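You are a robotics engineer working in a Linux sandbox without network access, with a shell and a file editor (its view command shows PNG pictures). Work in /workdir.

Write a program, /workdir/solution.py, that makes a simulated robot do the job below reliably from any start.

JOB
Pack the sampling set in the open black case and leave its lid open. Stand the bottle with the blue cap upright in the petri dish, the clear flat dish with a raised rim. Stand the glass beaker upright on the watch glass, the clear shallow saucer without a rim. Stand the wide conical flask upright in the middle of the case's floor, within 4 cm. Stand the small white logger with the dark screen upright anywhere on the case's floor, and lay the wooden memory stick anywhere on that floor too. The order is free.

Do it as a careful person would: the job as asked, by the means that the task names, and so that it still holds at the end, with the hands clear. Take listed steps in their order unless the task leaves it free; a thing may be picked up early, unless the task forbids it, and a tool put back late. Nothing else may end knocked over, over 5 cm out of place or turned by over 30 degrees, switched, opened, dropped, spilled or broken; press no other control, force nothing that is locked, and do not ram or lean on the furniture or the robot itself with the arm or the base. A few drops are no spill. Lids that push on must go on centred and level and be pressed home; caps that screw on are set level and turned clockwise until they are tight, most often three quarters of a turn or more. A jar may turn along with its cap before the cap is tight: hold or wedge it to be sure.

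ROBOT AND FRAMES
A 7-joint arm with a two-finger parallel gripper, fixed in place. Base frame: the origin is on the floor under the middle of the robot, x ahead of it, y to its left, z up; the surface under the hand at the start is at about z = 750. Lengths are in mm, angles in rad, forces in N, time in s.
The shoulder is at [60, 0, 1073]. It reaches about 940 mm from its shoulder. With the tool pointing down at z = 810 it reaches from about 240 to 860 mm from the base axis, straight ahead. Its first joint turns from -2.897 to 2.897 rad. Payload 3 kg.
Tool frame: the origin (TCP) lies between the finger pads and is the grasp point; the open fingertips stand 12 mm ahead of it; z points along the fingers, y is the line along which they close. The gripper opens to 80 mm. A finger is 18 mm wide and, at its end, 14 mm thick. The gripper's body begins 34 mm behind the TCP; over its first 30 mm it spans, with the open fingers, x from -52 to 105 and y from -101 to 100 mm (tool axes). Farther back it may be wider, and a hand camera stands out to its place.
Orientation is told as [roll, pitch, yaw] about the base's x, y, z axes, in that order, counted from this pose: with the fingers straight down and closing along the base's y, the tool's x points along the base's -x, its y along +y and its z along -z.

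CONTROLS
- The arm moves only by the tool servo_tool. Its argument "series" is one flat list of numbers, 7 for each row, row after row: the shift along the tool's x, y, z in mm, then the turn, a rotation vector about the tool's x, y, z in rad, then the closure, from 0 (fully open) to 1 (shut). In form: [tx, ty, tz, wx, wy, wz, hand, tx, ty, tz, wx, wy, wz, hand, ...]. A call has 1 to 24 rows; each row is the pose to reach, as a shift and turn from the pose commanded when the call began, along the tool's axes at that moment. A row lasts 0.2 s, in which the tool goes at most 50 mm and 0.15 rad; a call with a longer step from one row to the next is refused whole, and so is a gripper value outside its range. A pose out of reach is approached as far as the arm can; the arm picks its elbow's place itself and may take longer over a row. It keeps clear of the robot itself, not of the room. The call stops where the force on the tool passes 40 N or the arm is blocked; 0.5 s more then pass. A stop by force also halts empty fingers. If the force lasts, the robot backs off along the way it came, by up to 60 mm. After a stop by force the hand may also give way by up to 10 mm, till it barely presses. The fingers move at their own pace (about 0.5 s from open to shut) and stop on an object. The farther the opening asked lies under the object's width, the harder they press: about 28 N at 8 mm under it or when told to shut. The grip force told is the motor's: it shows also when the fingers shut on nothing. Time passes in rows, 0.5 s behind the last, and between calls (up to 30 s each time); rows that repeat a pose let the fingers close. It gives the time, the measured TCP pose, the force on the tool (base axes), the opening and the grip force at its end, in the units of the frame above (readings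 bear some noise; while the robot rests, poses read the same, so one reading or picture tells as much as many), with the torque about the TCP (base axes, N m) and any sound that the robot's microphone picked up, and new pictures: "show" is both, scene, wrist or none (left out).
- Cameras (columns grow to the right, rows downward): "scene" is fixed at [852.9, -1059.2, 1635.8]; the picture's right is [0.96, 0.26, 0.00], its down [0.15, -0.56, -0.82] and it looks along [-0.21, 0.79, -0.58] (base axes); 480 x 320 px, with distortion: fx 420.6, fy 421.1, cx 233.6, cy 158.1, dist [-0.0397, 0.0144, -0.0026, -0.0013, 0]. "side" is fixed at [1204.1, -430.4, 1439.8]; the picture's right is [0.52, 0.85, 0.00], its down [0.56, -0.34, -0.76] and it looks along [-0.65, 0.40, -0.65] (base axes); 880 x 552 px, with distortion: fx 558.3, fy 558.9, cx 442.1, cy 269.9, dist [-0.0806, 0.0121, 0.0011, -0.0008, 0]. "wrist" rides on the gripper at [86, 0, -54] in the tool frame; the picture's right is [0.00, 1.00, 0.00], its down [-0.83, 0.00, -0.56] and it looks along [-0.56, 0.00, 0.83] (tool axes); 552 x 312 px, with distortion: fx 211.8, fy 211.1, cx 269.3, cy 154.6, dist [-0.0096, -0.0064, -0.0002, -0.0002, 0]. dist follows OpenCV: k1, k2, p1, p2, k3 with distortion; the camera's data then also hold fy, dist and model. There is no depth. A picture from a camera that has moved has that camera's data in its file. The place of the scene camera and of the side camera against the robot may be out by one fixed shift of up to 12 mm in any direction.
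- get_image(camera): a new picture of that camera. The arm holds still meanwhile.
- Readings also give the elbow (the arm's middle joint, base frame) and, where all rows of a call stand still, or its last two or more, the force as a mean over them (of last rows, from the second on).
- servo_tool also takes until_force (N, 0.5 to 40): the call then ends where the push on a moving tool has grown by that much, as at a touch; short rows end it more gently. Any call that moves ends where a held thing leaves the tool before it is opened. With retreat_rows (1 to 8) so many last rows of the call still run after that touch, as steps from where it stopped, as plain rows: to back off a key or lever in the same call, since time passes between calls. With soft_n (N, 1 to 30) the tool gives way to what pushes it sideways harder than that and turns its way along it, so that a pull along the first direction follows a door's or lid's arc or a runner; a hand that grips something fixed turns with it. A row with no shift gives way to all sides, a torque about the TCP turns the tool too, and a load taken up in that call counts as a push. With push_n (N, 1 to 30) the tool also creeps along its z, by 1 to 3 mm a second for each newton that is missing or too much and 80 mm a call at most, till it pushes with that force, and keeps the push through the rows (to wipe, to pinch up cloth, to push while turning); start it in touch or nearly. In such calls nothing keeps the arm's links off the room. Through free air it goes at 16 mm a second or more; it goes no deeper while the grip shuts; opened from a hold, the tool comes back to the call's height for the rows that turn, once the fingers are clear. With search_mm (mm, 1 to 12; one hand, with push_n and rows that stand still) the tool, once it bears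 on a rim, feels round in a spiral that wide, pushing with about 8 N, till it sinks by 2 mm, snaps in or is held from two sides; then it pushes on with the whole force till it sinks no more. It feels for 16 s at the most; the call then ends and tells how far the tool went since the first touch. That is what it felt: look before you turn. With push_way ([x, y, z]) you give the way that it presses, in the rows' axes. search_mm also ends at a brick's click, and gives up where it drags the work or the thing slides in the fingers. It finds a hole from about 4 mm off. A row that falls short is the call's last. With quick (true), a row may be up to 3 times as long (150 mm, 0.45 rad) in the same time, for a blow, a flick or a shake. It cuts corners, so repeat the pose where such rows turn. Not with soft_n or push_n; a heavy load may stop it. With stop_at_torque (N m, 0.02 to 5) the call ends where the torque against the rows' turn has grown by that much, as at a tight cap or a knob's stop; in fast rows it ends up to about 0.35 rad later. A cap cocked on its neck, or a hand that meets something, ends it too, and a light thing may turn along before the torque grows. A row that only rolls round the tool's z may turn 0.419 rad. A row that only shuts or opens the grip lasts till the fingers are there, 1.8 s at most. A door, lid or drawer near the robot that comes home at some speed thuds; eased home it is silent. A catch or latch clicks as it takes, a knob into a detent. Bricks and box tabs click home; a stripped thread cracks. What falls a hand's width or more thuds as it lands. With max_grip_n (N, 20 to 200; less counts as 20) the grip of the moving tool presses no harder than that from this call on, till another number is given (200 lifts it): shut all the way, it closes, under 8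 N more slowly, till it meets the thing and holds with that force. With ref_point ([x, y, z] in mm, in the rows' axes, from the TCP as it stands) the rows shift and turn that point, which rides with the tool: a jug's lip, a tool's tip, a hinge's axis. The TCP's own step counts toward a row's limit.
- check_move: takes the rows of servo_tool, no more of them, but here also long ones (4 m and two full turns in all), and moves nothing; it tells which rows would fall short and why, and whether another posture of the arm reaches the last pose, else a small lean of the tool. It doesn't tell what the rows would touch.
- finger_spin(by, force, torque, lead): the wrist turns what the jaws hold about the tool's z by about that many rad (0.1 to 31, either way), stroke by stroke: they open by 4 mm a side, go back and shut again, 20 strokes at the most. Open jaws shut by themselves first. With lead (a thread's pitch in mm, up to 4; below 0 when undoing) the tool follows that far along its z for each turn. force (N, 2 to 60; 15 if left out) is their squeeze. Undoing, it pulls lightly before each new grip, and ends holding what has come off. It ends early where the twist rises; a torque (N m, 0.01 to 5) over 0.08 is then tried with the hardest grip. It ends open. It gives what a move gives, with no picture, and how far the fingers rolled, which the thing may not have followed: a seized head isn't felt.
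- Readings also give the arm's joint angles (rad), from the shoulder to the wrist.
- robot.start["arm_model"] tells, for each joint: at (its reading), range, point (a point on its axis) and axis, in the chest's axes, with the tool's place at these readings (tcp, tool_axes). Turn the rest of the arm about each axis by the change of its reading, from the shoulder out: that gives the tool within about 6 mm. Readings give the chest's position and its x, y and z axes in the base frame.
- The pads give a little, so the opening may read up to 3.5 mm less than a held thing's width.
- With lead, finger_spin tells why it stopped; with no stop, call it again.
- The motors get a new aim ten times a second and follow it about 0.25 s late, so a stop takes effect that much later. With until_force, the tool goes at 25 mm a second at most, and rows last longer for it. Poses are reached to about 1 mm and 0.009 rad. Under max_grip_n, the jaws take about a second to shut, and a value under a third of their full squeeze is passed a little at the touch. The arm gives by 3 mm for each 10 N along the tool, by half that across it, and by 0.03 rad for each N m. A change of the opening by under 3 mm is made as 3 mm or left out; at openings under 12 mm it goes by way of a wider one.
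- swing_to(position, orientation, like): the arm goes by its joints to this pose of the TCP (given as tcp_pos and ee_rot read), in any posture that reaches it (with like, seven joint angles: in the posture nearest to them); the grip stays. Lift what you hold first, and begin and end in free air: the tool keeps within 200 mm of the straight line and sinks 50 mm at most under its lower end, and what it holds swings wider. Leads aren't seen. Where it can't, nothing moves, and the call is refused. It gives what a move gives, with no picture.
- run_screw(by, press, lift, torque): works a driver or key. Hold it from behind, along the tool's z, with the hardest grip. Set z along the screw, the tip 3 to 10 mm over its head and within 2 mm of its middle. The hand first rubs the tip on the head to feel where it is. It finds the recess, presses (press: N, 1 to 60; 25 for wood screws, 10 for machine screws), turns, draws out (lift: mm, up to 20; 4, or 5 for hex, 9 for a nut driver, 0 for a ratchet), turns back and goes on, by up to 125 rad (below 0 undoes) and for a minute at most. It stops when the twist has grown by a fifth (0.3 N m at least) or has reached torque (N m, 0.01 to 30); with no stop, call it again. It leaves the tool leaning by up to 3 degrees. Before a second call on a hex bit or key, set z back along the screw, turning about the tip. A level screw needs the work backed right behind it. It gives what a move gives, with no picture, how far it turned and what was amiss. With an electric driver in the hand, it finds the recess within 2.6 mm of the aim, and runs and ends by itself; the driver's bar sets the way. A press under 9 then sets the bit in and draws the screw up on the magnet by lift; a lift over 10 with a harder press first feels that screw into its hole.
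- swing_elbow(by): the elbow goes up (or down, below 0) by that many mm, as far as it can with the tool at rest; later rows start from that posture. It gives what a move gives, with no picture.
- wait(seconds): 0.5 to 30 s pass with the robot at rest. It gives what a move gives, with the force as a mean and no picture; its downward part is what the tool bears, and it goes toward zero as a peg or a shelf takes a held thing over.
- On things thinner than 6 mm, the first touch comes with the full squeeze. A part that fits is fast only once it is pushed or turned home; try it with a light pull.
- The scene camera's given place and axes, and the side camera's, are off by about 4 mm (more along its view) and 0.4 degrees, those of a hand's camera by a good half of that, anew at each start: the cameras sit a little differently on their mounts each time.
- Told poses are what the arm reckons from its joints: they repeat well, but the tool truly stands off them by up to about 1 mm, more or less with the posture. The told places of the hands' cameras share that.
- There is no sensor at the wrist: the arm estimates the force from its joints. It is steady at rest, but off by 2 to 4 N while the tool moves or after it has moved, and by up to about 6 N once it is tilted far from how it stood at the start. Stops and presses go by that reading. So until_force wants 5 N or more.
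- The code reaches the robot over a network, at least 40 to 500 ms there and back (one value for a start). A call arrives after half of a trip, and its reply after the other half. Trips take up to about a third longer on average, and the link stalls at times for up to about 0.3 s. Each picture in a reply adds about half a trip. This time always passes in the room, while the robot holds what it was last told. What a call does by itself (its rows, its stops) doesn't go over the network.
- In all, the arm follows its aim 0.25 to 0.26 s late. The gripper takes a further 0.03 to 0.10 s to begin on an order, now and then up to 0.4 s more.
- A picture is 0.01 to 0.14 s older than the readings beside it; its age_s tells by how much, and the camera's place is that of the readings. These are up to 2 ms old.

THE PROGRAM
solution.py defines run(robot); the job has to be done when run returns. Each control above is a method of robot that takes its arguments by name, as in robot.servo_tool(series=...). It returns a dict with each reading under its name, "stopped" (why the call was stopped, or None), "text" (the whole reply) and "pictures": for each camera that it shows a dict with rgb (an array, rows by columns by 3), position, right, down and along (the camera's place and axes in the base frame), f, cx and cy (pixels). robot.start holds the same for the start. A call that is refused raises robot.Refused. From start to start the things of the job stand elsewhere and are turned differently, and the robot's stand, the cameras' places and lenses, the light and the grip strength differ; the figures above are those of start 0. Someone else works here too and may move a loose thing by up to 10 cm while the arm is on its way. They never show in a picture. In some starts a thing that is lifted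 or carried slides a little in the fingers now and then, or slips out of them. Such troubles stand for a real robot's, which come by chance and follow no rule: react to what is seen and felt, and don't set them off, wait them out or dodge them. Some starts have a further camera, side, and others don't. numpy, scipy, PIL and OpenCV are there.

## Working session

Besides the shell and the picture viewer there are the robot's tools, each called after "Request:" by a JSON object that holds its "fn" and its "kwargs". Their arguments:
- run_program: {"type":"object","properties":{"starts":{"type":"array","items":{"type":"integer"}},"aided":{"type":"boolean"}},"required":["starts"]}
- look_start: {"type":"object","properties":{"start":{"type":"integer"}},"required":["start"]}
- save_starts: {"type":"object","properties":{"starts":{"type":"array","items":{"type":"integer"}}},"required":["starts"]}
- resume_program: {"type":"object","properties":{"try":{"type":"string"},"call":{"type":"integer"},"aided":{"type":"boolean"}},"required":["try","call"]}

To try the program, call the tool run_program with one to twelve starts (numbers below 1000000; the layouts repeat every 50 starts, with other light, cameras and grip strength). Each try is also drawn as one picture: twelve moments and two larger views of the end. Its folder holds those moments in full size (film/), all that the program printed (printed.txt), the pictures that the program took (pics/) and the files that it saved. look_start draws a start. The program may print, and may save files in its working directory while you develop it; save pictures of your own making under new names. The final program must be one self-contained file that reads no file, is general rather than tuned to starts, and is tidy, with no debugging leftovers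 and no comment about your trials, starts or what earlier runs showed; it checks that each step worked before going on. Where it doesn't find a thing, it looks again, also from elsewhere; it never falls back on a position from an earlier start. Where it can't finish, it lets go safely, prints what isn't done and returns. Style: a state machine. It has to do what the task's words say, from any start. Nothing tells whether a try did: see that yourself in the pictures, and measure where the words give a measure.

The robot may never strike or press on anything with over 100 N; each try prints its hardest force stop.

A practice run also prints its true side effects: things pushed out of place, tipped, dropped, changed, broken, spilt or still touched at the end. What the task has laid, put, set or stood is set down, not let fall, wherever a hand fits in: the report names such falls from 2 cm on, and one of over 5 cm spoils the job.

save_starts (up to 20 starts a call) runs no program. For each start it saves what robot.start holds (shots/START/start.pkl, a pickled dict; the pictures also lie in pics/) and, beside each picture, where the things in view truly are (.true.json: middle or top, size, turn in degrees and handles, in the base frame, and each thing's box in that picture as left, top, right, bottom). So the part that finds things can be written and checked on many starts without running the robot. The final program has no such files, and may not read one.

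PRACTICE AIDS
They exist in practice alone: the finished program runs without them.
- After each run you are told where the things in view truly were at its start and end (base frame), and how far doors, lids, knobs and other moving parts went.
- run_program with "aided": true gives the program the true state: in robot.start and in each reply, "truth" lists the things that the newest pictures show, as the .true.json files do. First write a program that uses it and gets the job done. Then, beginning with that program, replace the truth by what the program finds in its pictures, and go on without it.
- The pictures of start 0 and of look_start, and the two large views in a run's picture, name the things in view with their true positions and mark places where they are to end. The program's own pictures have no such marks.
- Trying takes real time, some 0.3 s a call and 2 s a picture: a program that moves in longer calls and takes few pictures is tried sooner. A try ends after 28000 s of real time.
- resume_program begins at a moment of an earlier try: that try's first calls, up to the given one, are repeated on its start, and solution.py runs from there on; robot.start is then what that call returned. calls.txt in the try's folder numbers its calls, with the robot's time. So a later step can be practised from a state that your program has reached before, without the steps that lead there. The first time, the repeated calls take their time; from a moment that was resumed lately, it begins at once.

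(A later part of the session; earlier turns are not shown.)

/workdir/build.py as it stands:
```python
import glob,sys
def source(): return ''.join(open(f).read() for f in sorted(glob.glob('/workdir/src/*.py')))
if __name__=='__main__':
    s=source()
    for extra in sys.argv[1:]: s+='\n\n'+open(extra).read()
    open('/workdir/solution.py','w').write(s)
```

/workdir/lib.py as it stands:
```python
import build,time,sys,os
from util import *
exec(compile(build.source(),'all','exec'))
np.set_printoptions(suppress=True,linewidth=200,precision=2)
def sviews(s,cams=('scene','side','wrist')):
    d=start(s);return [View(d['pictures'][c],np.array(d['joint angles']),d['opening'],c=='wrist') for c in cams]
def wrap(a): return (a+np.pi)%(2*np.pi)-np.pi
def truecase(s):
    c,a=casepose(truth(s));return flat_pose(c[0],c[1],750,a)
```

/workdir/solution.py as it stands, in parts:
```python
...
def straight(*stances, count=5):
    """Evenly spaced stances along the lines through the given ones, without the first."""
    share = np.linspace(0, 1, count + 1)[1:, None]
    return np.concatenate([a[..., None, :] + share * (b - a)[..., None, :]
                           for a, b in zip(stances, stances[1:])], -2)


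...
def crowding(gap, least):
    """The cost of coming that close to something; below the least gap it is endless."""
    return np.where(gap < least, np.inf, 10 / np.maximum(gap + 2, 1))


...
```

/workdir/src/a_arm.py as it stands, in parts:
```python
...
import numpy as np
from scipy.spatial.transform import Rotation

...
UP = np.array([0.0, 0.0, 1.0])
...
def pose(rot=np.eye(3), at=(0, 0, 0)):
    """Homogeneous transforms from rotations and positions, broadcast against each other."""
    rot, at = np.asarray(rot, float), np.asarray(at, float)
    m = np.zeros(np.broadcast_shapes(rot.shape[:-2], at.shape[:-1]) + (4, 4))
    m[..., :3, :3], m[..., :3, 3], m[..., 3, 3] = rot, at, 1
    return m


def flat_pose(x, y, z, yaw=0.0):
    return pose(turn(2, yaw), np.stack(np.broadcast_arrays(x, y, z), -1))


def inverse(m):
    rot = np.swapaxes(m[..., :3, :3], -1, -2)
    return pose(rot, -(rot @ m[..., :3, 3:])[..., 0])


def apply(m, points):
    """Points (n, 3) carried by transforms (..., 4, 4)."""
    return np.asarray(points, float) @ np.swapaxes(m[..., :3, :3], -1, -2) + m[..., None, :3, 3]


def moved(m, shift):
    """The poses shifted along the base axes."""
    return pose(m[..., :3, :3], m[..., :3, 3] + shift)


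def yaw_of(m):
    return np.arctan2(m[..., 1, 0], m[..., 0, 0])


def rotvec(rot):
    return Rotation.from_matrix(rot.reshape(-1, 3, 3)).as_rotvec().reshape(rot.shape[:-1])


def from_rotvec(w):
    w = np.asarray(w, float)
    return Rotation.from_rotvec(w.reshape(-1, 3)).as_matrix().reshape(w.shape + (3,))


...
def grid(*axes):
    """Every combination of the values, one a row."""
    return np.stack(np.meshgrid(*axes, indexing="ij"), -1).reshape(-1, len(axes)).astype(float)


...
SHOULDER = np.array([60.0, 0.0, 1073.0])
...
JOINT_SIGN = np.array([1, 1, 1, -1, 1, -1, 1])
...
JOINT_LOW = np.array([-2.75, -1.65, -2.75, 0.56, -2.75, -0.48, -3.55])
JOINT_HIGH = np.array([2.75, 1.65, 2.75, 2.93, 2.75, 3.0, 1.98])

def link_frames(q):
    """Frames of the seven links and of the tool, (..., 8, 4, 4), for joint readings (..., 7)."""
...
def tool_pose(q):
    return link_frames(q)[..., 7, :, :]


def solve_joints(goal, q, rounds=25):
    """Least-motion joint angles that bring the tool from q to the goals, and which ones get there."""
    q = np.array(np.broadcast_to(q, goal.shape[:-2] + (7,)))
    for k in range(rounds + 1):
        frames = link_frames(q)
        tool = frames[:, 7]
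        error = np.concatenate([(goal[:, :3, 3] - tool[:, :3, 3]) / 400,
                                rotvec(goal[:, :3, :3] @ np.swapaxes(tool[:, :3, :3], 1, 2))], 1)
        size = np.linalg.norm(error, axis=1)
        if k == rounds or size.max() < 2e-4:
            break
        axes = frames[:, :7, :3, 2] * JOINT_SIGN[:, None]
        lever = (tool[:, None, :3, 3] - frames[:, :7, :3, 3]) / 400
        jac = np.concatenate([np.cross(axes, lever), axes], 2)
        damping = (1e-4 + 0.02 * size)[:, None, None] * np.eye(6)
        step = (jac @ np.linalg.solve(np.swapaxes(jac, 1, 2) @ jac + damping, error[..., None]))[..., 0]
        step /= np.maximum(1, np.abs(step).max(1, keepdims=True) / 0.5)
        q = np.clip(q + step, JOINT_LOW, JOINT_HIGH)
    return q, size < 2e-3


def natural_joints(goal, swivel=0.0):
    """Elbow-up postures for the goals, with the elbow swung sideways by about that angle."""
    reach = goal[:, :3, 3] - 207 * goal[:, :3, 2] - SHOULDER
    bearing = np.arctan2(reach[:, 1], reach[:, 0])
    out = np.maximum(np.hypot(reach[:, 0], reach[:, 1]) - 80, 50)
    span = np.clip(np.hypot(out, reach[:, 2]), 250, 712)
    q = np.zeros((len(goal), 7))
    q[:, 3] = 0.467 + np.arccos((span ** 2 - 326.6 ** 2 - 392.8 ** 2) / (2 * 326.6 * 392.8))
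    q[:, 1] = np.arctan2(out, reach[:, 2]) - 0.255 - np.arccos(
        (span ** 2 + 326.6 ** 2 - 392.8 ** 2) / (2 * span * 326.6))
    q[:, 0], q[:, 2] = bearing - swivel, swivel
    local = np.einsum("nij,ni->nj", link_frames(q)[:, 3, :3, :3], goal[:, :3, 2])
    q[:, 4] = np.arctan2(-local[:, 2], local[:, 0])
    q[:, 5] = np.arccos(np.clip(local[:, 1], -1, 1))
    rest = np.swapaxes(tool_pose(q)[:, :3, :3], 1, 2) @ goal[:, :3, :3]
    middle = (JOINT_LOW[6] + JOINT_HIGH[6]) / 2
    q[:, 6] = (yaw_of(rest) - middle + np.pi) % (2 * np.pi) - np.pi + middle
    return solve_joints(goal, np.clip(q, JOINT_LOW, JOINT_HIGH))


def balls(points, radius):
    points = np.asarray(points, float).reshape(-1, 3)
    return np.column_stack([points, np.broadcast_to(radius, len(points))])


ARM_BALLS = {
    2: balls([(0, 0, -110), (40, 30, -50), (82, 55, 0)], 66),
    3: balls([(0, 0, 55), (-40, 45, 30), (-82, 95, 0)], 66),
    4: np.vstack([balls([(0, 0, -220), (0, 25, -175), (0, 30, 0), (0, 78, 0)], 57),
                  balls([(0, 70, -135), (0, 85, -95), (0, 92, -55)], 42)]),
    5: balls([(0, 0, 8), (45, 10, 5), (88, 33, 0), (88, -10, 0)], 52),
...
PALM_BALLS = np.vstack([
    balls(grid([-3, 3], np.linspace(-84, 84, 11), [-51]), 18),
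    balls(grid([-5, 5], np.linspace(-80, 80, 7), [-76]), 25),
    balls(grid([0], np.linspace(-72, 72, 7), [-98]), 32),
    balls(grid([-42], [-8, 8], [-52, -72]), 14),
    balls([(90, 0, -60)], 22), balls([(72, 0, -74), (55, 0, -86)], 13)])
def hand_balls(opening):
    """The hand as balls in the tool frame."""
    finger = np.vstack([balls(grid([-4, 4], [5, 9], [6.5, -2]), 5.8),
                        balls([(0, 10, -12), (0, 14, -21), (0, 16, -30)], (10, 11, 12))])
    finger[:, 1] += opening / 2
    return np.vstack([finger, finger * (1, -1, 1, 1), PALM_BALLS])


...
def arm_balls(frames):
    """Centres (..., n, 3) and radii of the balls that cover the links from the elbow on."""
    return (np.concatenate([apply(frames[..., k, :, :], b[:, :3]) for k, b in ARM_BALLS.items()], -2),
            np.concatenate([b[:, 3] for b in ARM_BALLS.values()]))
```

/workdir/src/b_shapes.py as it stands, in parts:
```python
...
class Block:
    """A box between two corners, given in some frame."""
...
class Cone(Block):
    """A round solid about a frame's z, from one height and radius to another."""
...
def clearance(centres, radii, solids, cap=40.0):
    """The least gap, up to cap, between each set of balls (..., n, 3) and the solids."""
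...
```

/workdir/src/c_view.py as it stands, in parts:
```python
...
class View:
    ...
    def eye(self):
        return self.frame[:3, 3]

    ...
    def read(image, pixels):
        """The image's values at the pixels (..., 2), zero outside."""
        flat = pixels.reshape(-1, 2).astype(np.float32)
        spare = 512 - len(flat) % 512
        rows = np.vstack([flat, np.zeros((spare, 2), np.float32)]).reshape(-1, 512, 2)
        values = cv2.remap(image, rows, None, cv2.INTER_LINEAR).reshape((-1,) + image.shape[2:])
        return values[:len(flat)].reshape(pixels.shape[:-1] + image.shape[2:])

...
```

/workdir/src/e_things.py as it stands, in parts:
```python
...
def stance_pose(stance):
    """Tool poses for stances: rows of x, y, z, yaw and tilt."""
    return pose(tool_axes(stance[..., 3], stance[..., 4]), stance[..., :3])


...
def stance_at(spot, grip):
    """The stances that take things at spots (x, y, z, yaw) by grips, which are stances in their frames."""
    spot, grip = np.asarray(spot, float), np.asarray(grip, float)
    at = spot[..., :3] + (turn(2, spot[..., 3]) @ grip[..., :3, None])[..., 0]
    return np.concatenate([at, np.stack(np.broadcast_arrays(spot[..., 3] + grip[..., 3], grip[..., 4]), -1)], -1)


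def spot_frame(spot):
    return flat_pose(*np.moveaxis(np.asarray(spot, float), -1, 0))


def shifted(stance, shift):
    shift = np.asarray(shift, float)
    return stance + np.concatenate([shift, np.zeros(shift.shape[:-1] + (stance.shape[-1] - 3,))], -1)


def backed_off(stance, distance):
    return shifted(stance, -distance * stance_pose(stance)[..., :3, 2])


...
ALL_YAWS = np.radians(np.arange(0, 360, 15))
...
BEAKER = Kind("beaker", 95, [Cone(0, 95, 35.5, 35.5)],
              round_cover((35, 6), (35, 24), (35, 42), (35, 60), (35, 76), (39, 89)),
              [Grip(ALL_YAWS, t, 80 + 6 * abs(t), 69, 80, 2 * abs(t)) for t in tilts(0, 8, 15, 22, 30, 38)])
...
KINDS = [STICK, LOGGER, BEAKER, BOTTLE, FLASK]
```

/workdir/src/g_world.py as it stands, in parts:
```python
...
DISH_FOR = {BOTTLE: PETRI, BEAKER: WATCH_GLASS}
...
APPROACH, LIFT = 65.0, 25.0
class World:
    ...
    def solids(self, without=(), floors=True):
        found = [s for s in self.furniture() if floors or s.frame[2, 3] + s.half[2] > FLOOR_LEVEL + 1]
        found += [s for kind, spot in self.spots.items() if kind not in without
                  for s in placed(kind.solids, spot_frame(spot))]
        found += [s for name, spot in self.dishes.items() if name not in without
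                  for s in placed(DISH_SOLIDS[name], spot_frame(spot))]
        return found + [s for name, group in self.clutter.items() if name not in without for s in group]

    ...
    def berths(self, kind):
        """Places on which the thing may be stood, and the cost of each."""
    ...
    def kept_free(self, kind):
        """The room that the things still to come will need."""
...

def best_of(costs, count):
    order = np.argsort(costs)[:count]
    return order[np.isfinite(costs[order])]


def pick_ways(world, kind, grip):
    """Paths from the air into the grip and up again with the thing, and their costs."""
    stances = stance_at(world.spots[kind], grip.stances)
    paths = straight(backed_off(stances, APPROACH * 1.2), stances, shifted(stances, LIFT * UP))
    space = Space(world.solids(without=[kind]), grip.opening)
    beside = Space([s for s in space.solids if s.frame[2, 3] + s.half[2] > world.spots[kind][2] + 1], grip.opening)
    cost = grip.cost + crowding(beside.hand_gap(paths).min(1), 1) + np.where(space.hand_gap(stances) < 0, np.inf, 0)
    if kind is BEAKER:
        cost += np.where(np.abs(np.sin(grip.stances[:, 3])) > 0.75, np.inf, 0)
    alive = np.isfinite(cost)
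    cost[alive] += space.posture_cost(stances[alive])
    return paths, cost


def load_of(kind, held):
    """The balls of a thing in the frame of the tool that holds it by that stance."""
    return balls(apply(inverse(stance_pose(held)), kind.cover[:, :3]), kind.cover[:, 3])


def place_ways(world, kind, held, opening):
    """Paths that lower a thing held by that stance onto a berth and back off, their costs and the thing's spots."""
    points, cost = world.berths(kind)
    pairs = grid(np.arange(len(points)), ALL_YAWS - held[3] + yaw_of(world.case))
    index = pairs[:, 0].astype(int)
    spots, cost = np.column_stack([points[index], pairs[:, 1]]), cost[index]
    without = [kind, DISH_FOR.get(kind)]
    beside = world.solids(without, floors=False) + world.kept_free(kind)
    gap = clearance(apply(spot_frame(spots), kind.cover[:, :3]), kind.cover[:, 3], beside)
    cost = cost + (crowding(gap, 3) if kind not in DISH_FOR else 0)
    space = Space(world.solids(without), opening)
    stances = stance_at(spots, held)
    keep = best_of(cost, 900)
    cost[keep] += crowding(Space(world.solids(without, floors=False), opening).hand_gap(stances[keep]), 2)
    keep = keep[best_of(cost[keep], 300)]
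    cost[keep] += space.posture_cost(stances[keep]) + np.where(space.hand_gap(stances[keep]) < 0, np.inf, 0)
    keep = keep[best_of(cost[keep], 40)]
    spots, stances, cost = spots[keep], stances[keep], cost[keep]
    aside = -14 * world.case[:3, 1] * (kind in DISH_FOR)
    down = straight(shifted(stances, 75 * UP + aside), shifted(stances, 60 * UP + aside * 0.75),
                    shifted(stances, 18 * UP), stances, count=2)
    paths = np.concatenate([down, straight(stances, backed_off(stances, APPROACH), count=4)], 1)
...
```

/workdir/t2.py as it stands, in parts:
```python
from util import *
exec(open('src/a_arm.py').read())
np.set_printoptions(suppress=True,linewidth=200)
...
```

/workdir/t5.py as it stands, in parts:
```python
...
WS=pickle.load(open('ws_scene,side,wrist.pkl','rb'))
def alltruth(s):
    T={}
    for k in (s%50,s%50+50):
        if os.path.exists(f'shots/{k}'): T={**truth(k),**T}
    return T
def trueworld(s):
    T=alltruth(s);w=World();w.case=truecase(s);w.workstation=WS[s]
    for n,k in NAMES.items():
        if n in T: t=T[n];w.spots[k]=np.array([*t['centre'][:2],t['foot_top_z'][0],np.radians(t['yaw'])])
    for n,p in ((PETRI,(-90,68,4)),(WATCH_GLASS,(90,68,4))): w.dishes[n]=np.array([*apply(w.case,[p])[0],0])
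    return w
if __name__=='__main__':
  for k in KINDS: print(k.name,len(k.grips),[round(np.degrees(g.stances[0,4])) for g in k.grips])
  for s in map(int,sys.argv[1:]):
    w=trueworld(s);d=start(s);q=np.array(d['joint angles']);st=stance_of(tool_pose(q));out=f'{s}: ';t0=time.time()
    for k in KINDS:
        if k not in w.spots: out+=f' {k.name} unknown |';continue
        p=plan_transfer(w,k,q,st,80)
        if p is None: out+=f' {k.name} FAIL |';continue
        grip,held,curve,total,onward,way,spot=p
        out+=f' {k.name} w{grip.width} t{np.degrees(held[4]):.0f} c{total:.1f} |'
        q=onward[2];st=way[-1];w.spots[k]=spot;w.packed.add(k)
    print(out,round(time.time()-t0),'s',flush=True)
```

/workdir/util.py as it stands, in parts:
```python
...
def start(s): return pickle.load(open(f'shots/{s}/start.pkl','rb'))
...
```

```bash
cd /workdir && python - <<'EOF'
s=open('src/a_arm.py').read()
s=s.replace("from scipy.spatial.transform import Rotation","from scipy.sparse.csgraph import dijkstra\nfrom scipy.spatial.transform import Rotation")
s=s.replace("JOINT_HIGH = np.array([2.75, 1.65, 2.75, 2.93, 2.75, 3.0, 1.98])","JOINT_HIGH = np.array([2.75, 1.65, 2.75, 2.96, 2.75, 3.0, 1.98])")
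old=s[s.index("def solve_joints"):s.index("def natural_joints")]
new='''def solve_joints(goal, q, rounds=25):
    """Least-motion joint angles that bring the tool from q to the goals, and which ones get there."""
    q = np.array(np.broadcast_to(q, goal.shape[:-2] + (7,)))
    size, busy = np.zeros(len(q)), np.arange(len(q))
    for k in range(rounds + 1):
        if not len(busy):
            break
        frames = link_frames(q[busy])
        tool = frames[:, 7]
        error = np.concatenate([(goal[busy, :3, 3] - tool[:, :3, 3]) / 400,
                                rotvec(goal[busy, :3, :3] @ np.swapaxes(tool[:, :3, :3], 1, 2))], 1)
        size[busy] = np.linalg.norm(error, axis=1)
        axes = frames[:, :7, :3, 2] * JOINT_SIGN[:, None]
        lever = (tool[:, None, :3, 3] - frames[:, :7, :3, 3]) / 400
        jac = np.concatenate([np.cross(axes, lever), axes], 2)
        damping = (1e-4 + 0.02 * size[busy])[:, None, None] * np.eye(6)
        step = (jac @ np.linalg.solve(np.swapaxes(jac, 1, 2) @ jac + damping, error[..., None]))[..., 0]
        step /= np.maximum(1, np.abs(step).max(1, keepdims=True) / 0.5)
        q[busy] = np.clip(q[busy] + step, JOINT_LOW, JOINT_HIGH)
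        busy = busy[size[busy] > 5e-4]
    return q, size < 2e-3


'''
s=s.replace(old,new)
open('src/a_arm.py','w').write(s)
EOF
cat > src/f_plan.py <<'EOF'


# ---------------------------------------------------------------- planning moves

TRUNK = [Cone(-400, 130, 105, 105, pose(at=SHOULDER)), Block((-260, -190, 0), (190, 190, 745))]
HAND_CORNERS = np.vstack([balls(grid([0], [-76, 76], [-98, -60]), 30), PALM_BALLS[-3:-2]])
ARM_SLACK = 8.0
SWIVELS = (0, 0.6, -0.6, 1.2, -1.2)
LONGEST_SWING = np.array([1.0, 0.9, 1.0, 0.9, 1.4, 1.2, 2.0])


def straight(*stances, count=5):
    """Evenly spaced stances along the lines through the given ones, without the first."""
    share = np.linspace(0, 1, count + 1)[1:, None]
    return np.concatenate([a[..., None, :] + share * (b - a)[..., None, :]
                           for a, b in zip(stances, stances[1:])], -2)


def crowding(gap, least):
    """The cost of coming that close to something; below the least gap it is endless."""
    return np.where(gap < least, np.inf, 10 / np.maximum(gap + 2, 1))


def best_of(costs, count):
    order = np.argsort(costs)[:count]
    return order[np.isfinite(costs[order])]


class Space:
    """The room as it stands for a hand with some opening, and with a thing held by some stance."""

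    def __init__(self, solids, opening, kind=None, held=None):
        self.solids, self.cover, self.upright = list(solids), hand_balls(opening), None
        if kind is not None:
            thing = inverse(stance_pose(held))
            self.cover = np.vstack([self.cover, balls(apply(thing, kind.cover[:, :3]), kind.cover[:, 3])])
            self.upright = thing[:3, 2]

    def tool_gap(self, tools):
        return clearance(apply(tools, self.cover[:, :3]), self.cover[:, 3], self.solids + TRUNK)

    def hand_gap(self, stances):
        return self.tool_gap(stance_pose(stances))

    def arm_gap(self, frames):
        """How far the arm stays from the room and from its own hand."""
        corners = apply(inverse(frames[..., 4, :, :]) @ frames[..., 7, :, :], HAND_CORNERS[:, :3])
        forearm = ARM_BALLS[4]
        apart = np.linalg.norm(corners[..., None, :] - forearm[:, :3], axis=-1) - HAND_CORNERS[:, 3:] - forearm[:, 3]
        return np.minimum(clearance(*arm_balls(frames), self.solids, 40 + ARM_SLACK) - ARM_SLACK, apart.min((-1, -2)) + 10)

    def gap(self, joints):
        frames = link_frames(joints)
        return np.minimum(self.arm_gap(frames), self.tool_gap(frames[..., 7, :, :]))

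    def arm_cost(self, joints):
        """The cost of postures, for nearness to the room, to the joints' limits and to a straight wrist."""
        slack = np.minimum(joints - JOINT_LOW, JOINT_HIGH - joints).min(-1)
        return (crowding(self.arm_gap(link_frames(joints)), 2) + 0.04 / (slack + 0.03)
                + 0.03 / (np.abs(joints[..., 5]) + 0.02) + 0.1 * np.abs(joints[..., 2]))

    def posture_cost(self, stances):
        """The cost of the most natural posture that reaches each stance; endless if there is none."""
        cost = np.full(len(stances), np.inf)
        goals = stance_pose(stances)
        near = np.linalg.norm(goals[:, :3, 3] - 207 * goals[:, :3, 2] - SHOULDER, axis=1) < 805
        for swivel in SWIVELS:
            todo = np.flatnonzero(near & np.isinf(cost))
            if len(todo):
                joints, reached = natural_joints(goals[todo], swivel)
                cost[todo[reached]] = self.arm_cost(joints[reached])
        return cost

    def follow(self, joints, paths):
        """The postures in which the arm ends these paths of stances, and the worst cost on the way."""
        joints = np.array(np.broadcast_to(joints, (len(paths), 7)))
        cost = np.zeros(len(paths))
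        for k in range(paths.shape[1]):
            alive = np.flatnonzero(np.isfinite(cost))
            if len(alive):
                after, reached = solve_joints(stance_pose(paths[alive, k]), joints[alive], 8)
                smooth = np.abs(after - joints[alive]).max(1) < 0.4
                joints[alive] = after
                cost[alive] = np.where(reached & smooth, np.maximum(cost[alive], self.arm_cost(after)), np.inf)
        return joints, cost

    def entries(self, paths, costs, tightest=0):
        """Postures from which the arm can follow the paths: each one's path, joints and cost."""
        index = np.tile(np.arange(len(paths)), len(SWIVELS))
        joints, reached = natural_joints(stance_pose(paths[index, tightest]), np.repeat(SWIVELS, len(paths)))
        index, joints = index[reached], joints[reached]
        first, before = self.follow(joints, paths[index, tightest::-1])
        after = self.follow(joints, paths[index, tightest:])[1]
        cost = costs[index] + np.maximum(before, after)
        keep = best_of(cost, 40)
        return index[keep], first[keep], cost[keep]

    def stations(self, joints, goals, count, spread, random):
        """Free postures strewn about the ways from the joints to the goals, any load upright."""
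        share = np.clip(random.uniform(-0.25, 1.25, (count, 1)), 0, 1)
        seeds = joints + share * (goals[random.integers(len(goals), size=count)] - joints)
        size = spread * random.uniform(0.1, 1, (count, 1))
        seeds = np.clip(seeds + size * random.normal(0, 0.12, (count, 7)) * LONGEST_SWING, JOINT_LOW, JOINT_HIGH)
        tools = moved(tool_pose(seeds), size * (random.normal(0, 60, (count, 3)) + random.uniform(0, 280, (count, 1)) * UP))
        if self.upright is not None:
            lean = tools[:, :3, :3] @ self.upright
            axis = np.cross(lean, UP)
            axis *= (np.arccos(np.clip(lean[:, 2], -1, 1)) / (np.linalg.norm(axis, axis=1) + 1e-9))[:, None]
            tools[:, :3, :3] = from_rotvec(axis) @ tools[:, :3, :3]
        found, reached = solve_joints(tools, seeds, 12)
        return found[reached][self.gap(found[reached]) > 20]

    def swing_cost(self, a, b, gap_a, gap_b):
        """The cost of going by the joints from postures a to b, whose own gaps are given."""
        share = np.linspace(0, 1, 17)[1:-1, None]
        frames = link_frames(a[:, None] + share * (b - a)[:, None])
        tools, ends = frames[..., 7, :, :], tool_pose(np.stack([a, b], 1))[..., :3, 3]
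        gap = np.minimum(self.arm_gap(frames), self.tool_gap(tools))
        away = np.linalg.norm(tools[..., None, :3, 3] - ends[:, None], axis=-1)
        least = np.minimum(18, (np.stack([gap_a, gap_b], 1)[:, None] - 2 + 0.1 * away).min(-1))
        bad = (ends[..., 2].min(1) - tools[..., 2, 3].min(1) > 35) | (away.sum(-1).max(1) > away[:, 0].sum(-1) + 90)
        if self.upright is not None:
            bad |= (tools[..., 2, :3] @ self.upright).min(1) < np.cos(0.17)
        return np.where(bad, np.inf, 3 * (crowding(gap, least) - crowding(40, 0)).mean(1))

    def route(self, joints, goals, costs):
        """The postures through which the arm swings to the most worthwhile goal, and its index; or None."""
        random = np.random.default_rng(0)
        for count, spread in ((250, 1.0), (700, 1.6), (1200, 2.4)) if len(goals) else ():
            likely = goals[best_of(costs + 0.4 * np.abs((goals - joints) / LONGEST_SWING).max(1), int(10 * spread))]
            nodes = np.vstack([joints, goals, self.stations(joints, likely, count, spread, random)])
            gaps = self.gap(nodes)
            apart = np.abs((nodes[:, None] - nodes) / LONGEST_SWING)
            weight = np.where(apart.max(-1) < 1, 0.12 + 0.25 * np.linalg.norm(apart, axis=-1) ** 1.5, np.inf)
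            known = np.isinf(weight)
            for _ in range(40):
                length, previous = dijkstra(weight, indices=0, return_predecessors=True)
                ways = []
                for goal in best_of(length[1:len(goals) + 1] + costs, 8):
                    ways.append([goal + 1])
                    while ways[-1][0]:
                        ways[-1].insert(0, previous[ways[-1][0]])
                if not ways:
                    break
                if known[ways[0][:-1], ways[0][1:]].all():
                    return nodes[ways[0][1:]], ways[0][-1] - 1
                doubts = {edge for way in ways for edge in zip(way, way[1:]) if not known[edge]}
                for node in {n for edge in doubts for n in edge}:
                    doubts |= {(node, n) for n in best_of(np.where(known[node], np.inf, weight[node]), 2)}
                i, j = np.array(sorted(doubts)).T
                weight[i, j] = weight[j, i] = weight[i, j] + self.swing_cost(nodes[i], nodes[j], gaps[i], gaps[j])
                known[i, j] = known[j, i] = True
        return None
EOF
python - <<'EOF'
s=open('/workdir/src/g_world.py').read()
s=s[:s.index("def best_of")]+'''def pick_ways(world, kind, grip):
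    """Paths from the air into the grip and up again with the thing, and their costs."""
    stances = stance_at(world.spots[kind], grip.stances)
    paths = np.concatenate([backed_off(stances[:, None], np.linspace(APPROACH, 0, 5)[:, None]),
                            straight(stances, shifted(stances, LIFT * UP), count=2)], 1)
    space = Space(world.solids(without=[kind]), grip.opening)
    beside = Space([s for s in space.solids if s.frame[2, 3] + s.half[2] > world.spots[kind][2] + 1], grip.opening)
    cost = grip.cost + crowding(beside.hand_gap(paths).min(1), 1) + np.where(space.hand_gap(stances) < 0, np.inf, 0)
    if kind is BEAKER:
        cost += np.where(np.abs(np.sin(grip.stances[:, 3])) > 0.75, np.inf, 0)
    return paths, cost


def place_ways(world, kind, held, opening):
    """Paths that lower a thing held by that stance onto a berth and back off, their costs and the thing's spots."""
    points, cost = world.berths(kind)
    pairs = grid(np.arange(len(points)), ALL_YAWS - held[3] + yaw_of(world.case))
    index = pairs[:, 0].astype(int)
    spots, cost = np.column_stack([points[index], pairs[:, 1]]), cost[index]
    without = [kind, DISH_FOR.get(kind)]
    beside, space = world.solids(without, floors=False), Space(world.solids(without), opening)
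    if kind not in DISH_FOR:
        cover = apply(spot_frame(spots), kind.cover[:, :3])
        cost = cost + crowding(clearance(cover, kind.cover[:, 3], beside + world.kept_free(kind)), 3)
    stances = stance_at(spots, held)
    keep = best_of(cost, 900)
    cost[keep] += crowding(Space(beside, opening).hand_gap(stances[keep]), 2)
    keep = keep[best_of(cost[keep], 300)]
    keep = keep[best_of(cost[keep] + space.posture_cost(stances[keep]), 40)]
    spots, stances, cost = spots[keep], stances[keep], cost[keep]
    aside = -14 * world.case[:3, 1] * (kind in DISH_FOR)
    down = straight(shifted(stances, 90 * UP + aside * 4 / 3), shifted(stances, 54 * UP + aside * 2 / 3),
                    shifted(stances, 18 * UP), stances, count=2)
    paths = np.concatenate([down, straight(stances, backed_off(stances, APPROACH), count=4)], 1)
    cost += np.where((Space(beside, opening, kind, held).hand_gap(down).min(1) < (-2 if kind in DISH_FOR else 2))
                     | (space.hand_gap(paths).min(1) < 0), np.inf, 0)
    keep = best_of(cost, 40)
    return paths[keep], cost[keep], spots[keep]


GRIP_STEP, SET_STEP = 4, 5


def plan_placing(world, kind, held, grip, joints):
    """The swings that carry a held thing over its berth, the path from there and the thing's spot; or None."""
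    paths, costs, spots = place_ways(world, kind, held, grip.opening)
    space = Space(world.solids(without=[kind]), grip.width, kind, held)
    index, postures, costs = space.entries(paths, costs, SET_STEP)
    route = space.route(joints, postures, costs)
    return route and (route[0], paths[index[route[1]]], spots[index[route[1]]])


def plan_picking(world, kind, joints, opening):
    """The best grip by which the thing can be fetched and packed, its stance and the swings to it; or None."""
    space, options, ranked = Space(world.solids(without=[kind]), opening), [], []
    for grip in kind.grips:
        paths, cost = pick_ways(world, kind, grip)
        keep = best_of(cost, 24)
        total = cost[keep] + space.posture_cost(paths[keep, GRIP_STEP])
        if np.isfinite(total).any():
            keep = keep[best_of(total, 14)]
            options.append((total.min(), grip, grip.stances[keep], paths[keep], cost[keep]))
    for least, grip, stances, paths, cost in sorted(options, key=lambda o: o[0]):
        if len(ranked) >= 4 and least + 1.2 > min(r[0] for r in ranked):
            break
        ways, placing, _ = place_ways(world, kind, stances[0], grip.opening)
        placing = space.entries(ways[:8], placing[:8], SET_STEP)[2]
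        index, postures, cost = space.entries(paths, cost, GRIP_STEP)
        if len(placing) and len(cost):
            ranked.append((cost.min() + placing.min(), grip, stances[index], paths[index], postures, cost))
    for total, grip, stances, paths, postures, cost in sorted(ranked, key=lambda r: r[0])[:6]:
        route = Space(world.solids(), max(opening, grip.opening)).route(joints, postures, cost)
        if route:
            swings, k = route
            onward = plan_placing(world, kind, stances[k], grip, space.follow(postures[k], paths[k, None])[0][0])
            if onward:
                return grip, stances[k], swings, total, onward
    return None
'''
open('/workdir/src/g_world.py','w').write(s)
s=open('/workdir/t5.py').read()
s=s[:s.index("if __name__")]+'''if __name__=='__main__':
  for s in map(int,sys.argv[1:]):
    w=trueworld(s);d=start(s);q=np.array(d['joint angles']);out=f'{s}: ';t0=time.time()
    for k in KINDS:
        if k not in w.spots: out+=f' {k.name} unknown |';continue
        p=plan_picking(w,k,q,80)
        if p is None: out+=f' {k.name} FAIL |';continue
        grip,held,swings,total,(sw2,way,spot)=p
        out+=f' {k.name[:3]} w{grip.width} t{np.degrees(held[4]):.0f} c{total:.1f} n{len(swings)},{len(sw2)} |'
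        q=Space([],80).follow(sw2[-1],way[None])[0][0];w.spots[k]=spot;w.packed.add(k)
    print(out,round(time.time()-t0),'s',flush=True)
'''
s=s.replace("def alltruth","WS[47]=flat_pose(360,582,750,0)\ndef alltruth")
open('/workdir/t5.py','w').write(s)
EOF
export OMP_NUM_THREADS=1 OPENBLAS_NUM_THREADS=1; (python t5.py 0 1 15 16 > v/e.txt &  python t5.py 17 36 48 2 > v/o.txt; wait); sort -n v/e.txt v/o.txt
```

```text
0:  stick FAIL | log w28 t-42 c2.4 n2,3 | bea w69 t-15 c2.2 n2,2 | bot w47 t-20 c1.6 n3,2 | fla w33 t0 c1.5 n1,2 | 30 s
1:  sti w21 t12 c2.4 n2,2 | log w28 t30 c2.1 n2,2 | bea w69 t-30 c3.1 n3,3 | bottle FAIL | flask FAIL | 33 s
2:  sti w21 t-12 c2.7 n2,2 | log w68 t62 c3.7 n2,2 | bea w69 t38 c3.4 n3,4 | bottle FAIL | fla w33 t15 c2.0 n2,2 | 21 s
15:  sti w21 t-12 c2.4 n2,2 | log w68 t62 c3.7 n2,4 | bea w69 t-15 c2.1 n3,3 | bot w47 t-20 c1.7 n2,2 | flask FAIL | 29 s
16:  stick FAIL | logger FAIL | bea w69 t-22 c2.6 n3,3 | bot w47 t-30 c1.8 n2,2 | fla w33 t0 c1.5 n1,2 | 44 s
17:  sti w21 t12 c2.6 n2,2 | log w28 t30 c2.1 n2,3 | bea w69 t-22 c3.3 n4,4 | bot w47 t-20 c2.5 n4,5 | flask FAIL | 34 s
36:  sti w21 t12 c2.4 n2,2 | log w28 t-15 c2.0 n1,2 | bea w69 t-22 c3.4 n3,4 | bottle FAIL | fla w33 t30 c2.1 n2,2 | 19 s
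48:  sti w21 t36 c3.0 n3,2 | log w28 t62 c3.1 n2,2 | bea w69 t-15 c2.1 n2,2 | bot w47 t-20 c1.6 n2,2 | flask FAIL | 30 s
```

```bash
cd /workdir && cat > t6.py <<'EOF'
from t5 import *
import lib
orig=Space.route;osc=Space.swing_cost;ost=Space.stations
st={}
def sc(self,a,b,ga,gb):
    r=osc(self,a,b,ga,gb);st['n']+=len(a);st['inf']+=int(np.isinf(r).sum());st['it']+=1;return r
def sta(self,*a):
    r=ost(self,*a);st['nodes'].append(len(r));return r
def rt(self,j,g,c):
    st.update(n=0,inf=0,it=0,nodes=[]);t=time.time();r=orig(self,j,g,c)
    print('   route','L' if self.upright is not None else 'E',r is not None,st,round(time.time()-t,1),'gap0',self.gap(j[None]).round(),'goals',len(g),self.gap(g)[:4].round() if len(g) else '', '' if r else (j.round(1),g[:1].round(1)));return r
Space.route=rt;Space.swing_cost=sc;Space.stations=sta
for s in map(int,sys.argv[1:]):
    w=trueworld(s);d=start(s);q=np.array(d['joint angles'])
    for k in KINDS:
        t=time.time();p=plan_picking(w,k,q,80);print(s,k.name,p is not None,round(time.time()-t,1))
        if p is None: continue
        grip,held,swings,total,(sw2,way,spot)=p
        q=Space([],80).follow(sw2[-1],way[None])[0][0];w.spots[k]=spot;w.packed.add(k)
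EOF
python t6.py 0 48 | cut -c1-260
```

```text
   route E True {'n': 165, 'inf': 16, 'it': 3, 'nodes': [178]} 0.1 gap0 [40.] goals 9 [40. 40. 40. 40.] 
   route L False {'n': 4367, 'inf': 1312, 'it': 120, 'nodes': [115, 302, 476]} 3.1 gap0 [24.] goals 40 [40. 40. 40. 40.] (array([-0.1,  1. ,  0.6,  1.2, -0.6,  1.1,  0.1]), array([[-0.4,  0.5,  0. ,  2.1,  0. ,  0.6, -1.7]]))
   route E True {'n': 135, 'inf': 15, 'it': 5, 'nodes': [203]} 0.1 gap0 [40.] goals 5 [40. 40. 40. 30.] 
   route L False {'n': 4492, 'inf': 1494, 'it': 120, 'nodes': [128, 347, 547]} 3.4 gap0 [24.] goals 40 [40. 40. 40. 40.] (array([ 0.3,  0.8, -0. ,  1.5,  0.1,  0.7, -0.2]), array([[-0.5,  0.8,  0. ,  1.5, -0.3,  0.8,  1.3]]))
   route E False {'n': 2116, 'inf': 62, 'it': 120, 'nodes': [214, 540, 772]} 2.2 gap0 [40.] goals 3 [40. 40. 40.] (array([-0.1, -0.3, -0. ,  2.5, -0. ,  0.9, -0.1]), array([[-0.2,  0.8,  0.6,  1.5, -0.5,  0.8, -3. ]]))
   route E True {'n': 133, 'inf': 7, 'it': 8, 'nodes': [217]} 0.1 gap0 [40.] goals 5 [40. 40. 40. 40.] 
   route L False {'n': 4600, 'inf': 1244, 'it': 120, 'nodes': [134, 356, 574]} 3.6 gap0 [25.] goals 40 [37. 40. 40. 37.] (array([ 0.3,  0.7, -0. ,  1.6,  0.2,  0.4, -0.3]), array([[-0.5,  0.8,  0. ,  1.6, -0.6,  0.7,  1.6]]))
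0 stick False 14.1
   route E False {'n': 3665, 'inf': 345, 'it': 120, 'nodes': [188, 514, 699]} 2.5 gap0 [40.] goals 5 [40. 40. 40. 40.] (array([-0.1, -0.3, -0. ,  2.5, -0. ,  0.9, -0.1]), array([[ 0.2,  0.9, -0. ,  1.1, -0.5,  0.8, -2.1]]))
   route E True {'n': 178, 'inf': 24, 'it': 9, 'nodes': [190]} 0.1 gap0 [40.] goals 5 [40. 40. 40. 40.] 
   route L False {'n': 4901, 'inf': 1200, 'it': 120, 'nodes': [124, 303, 502]} 3.9 gap0 [24.] goals 40 [40. 39. 40. 40.] (array([ 0.1,  1.1,  0. ,  0.9, -0.5,  0.8,  1. ]), array([[-0.5,  0.4, -0. ,  2.1,  0.7,  0.9, -2.2]]))
   route E False {'n': 3597, 'inf': 378, 'it': 120, 'nodes': [199, 529, 753]} 2.7 gap0 [40.] goals 5 [40. 38. 40. 38.] (array([-0.1, -0.3, -0. ,  2.5, -0. ,  0.9, -0.1]), array([[ 0.2,  0.8,  0. ,  1.3, -0.9,  0.7, -1.7]]))
   route E True {'n': 250, 'inf': 28, 'it': 11, 'nodes': [199]} 0.2 gap0 [40.] goals 5 [40. 40. 38. 38.] 
   route L True {'n': 346, 'inf': 39, 'it': 9, 'nodes': [142]} 0.3 gap0 [24.] goals 40 [40. 40. 40. 40.] 
0 logger True 11.4
   route E True {'n': 108, 'inf': 0, 'it': 3, 'nodes': [231]} 0.1 gap0 [40.] goals 24 [38. 38. 38. 38.] 
   route L True {'n': 668, 'inf': 113, 'it': 17, 'nodes': [117]} 0.6 gap0 [25.] goals 15 [23. 23. 23. 23.] 
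0 beaker True 1.3
   route E True {'n': 602, 'inf': 144, 'it': 15, 'nodes': [148]} 0.3 gap0 [34.] goals 40 [40. 40. 40. 40.] 
   route L True {'n': 710, 'inf': 147, 'it': 18, 'nodes': [167]} 0.6 gap0 [25.] goals 25 [22. 22. 22. 22.] 
0 bottle True 1.6
   route E True {'n': 26, 'inf': 0, 'it': 1, 'nodes': [241]} 0.1 gap0 [40.] goals 40 [40. 40. 40. 40.] 
   route L True {'n': 1137, 'inf': 187, 'it': 31, 'nodes': [200]} 1.2 gap0 [25.] goals 40 [32. 32. 32. 32.] 
0 flask True 2.5
   route E True {'n': 411, 'inf': 34, 'it': 15, 'nodes': [103]} 0.2 gap0 [-9.] goals 4 [40. 37. 37. 22.] 
   route L True {'n': 914, 'inf': 170, 'it': 26, 'nodes': [119]} 0.7 gap0 [25.] goals 40 [35. 40. 35. 35.] 
48 stick True 1.7
   route E True {'n': 356, 'inf': 38, 'it': 13, 'nodes': [146]} 0.2 gap0 [17.] goals 5 [39. 40. 40. 33.] 
   route L True {'n': 281, 'inf': 33, 'it': 7, 'nodes': [153]} 0.3 gap0 [25.] goals 40 [40. 40. 40. 40.] 
48 logger True 1.7
   route E True {'n': 467, 'inf': 5, 'it': 11, 'nodes': [217]} 0.3 gap0 [40.] goals 40 [38. 38. 38. 38.] 
   route L True {'n': 510, 'inf': 44, 'it': 13, 'nodes': [183]} 0.5 gap0 [25.] goals 25 [23. 23. 23. 23.] 
48 beaker True 1.6
   route E True {'n': 462, 'inf': 1, 'it': 15, 'nodes': [236]} 0.2 gap0 [38.] goals 40 [40. 40. 40. 40.] 
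   route L True {'n': 871, 'inf': 82, 'it': 18, 'nodes': [175]} 0.8 gap0 [25.] goals 25 [22. 22. 22. 22.] 
48 bottle True 1.8
   route E True {'n': 32, 'inf': 0, 'it': 1, 'nodes': [237]} 0.0 gap0 [40.] goals 40 [40. 40. 40. 40.] 
   route L False {'n': 4843, 'inf': 1660, 'it': 120, 'nodes': [196, 542, 850]} 5.2 gap0 [25.] goals 40 [25. 25. 26. 25.] (array([-0.4, -0. ,  0. ,  2.6,  0. ,  0.6,  0.3]), array([[0.4, 0.4, 0. , 1.9, 0. , 0.9, 0.4]]))
   route E True {'n': 26, 'inf': 0, 'it': 1, 'nodes': [234]} 0.0 gap0 [40.] goals 40 [40. 40. 40. 40.] 
   route L False {'n': 4939, 'inf': 1760, 'it': 120, 'nodes': [196, 527, 821]} 4.8 gap0 [25.] goals 40 [26. 25. 26. 26.] (array([-0.3,  0.1, -0. ,  2.4, -0.1,  0.9, -0.2]), array([[ 0.4,  0.5, -0. ,  1.6,  0. ,  1.3,  0.1]]))
   route E True {'n': 41, 'inf': 0, 'it': 1, 'nodes': [236]} 0.0 gap0 [40.] goals 40 [40. 40. 40. 40.] 
   route L False {'n': 4896, 'inf': 1800, 'it': 120, 'nodes': [198, 537, 864]} 4.8 gap0 [25.] goals 40 [25. 25. 25. 25.] (array([-0.3, -0.1, -0. ,  2.7, -0.6,  0.4,  1.6]), array([[ 0.3,  0.3,  0. ,  2.1, -0.2,  0.5,  0.5]]))
   route E True {'n': 26, 'inf': 0, 'it': 1, 'nodes': [232]} 0.0 gap0 [40.] goals 40 [40. 40. 40. 40.] 
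   route L False {'n': 4750, 'inf': 1692, 'it': 120, 'nodes': [194, 515, 836]} 4.7 gap0 [25.] goals 40 [26. 26. 26. 25.] (array([-0.3,  0.2, -0. ,  2.3, -0.2,  1.2, -0.3]), array([[ 0.3,  0.3, -0. ,  2.1,  0.8,  0.6,  1.5]]))
48 flask False 21.7
```

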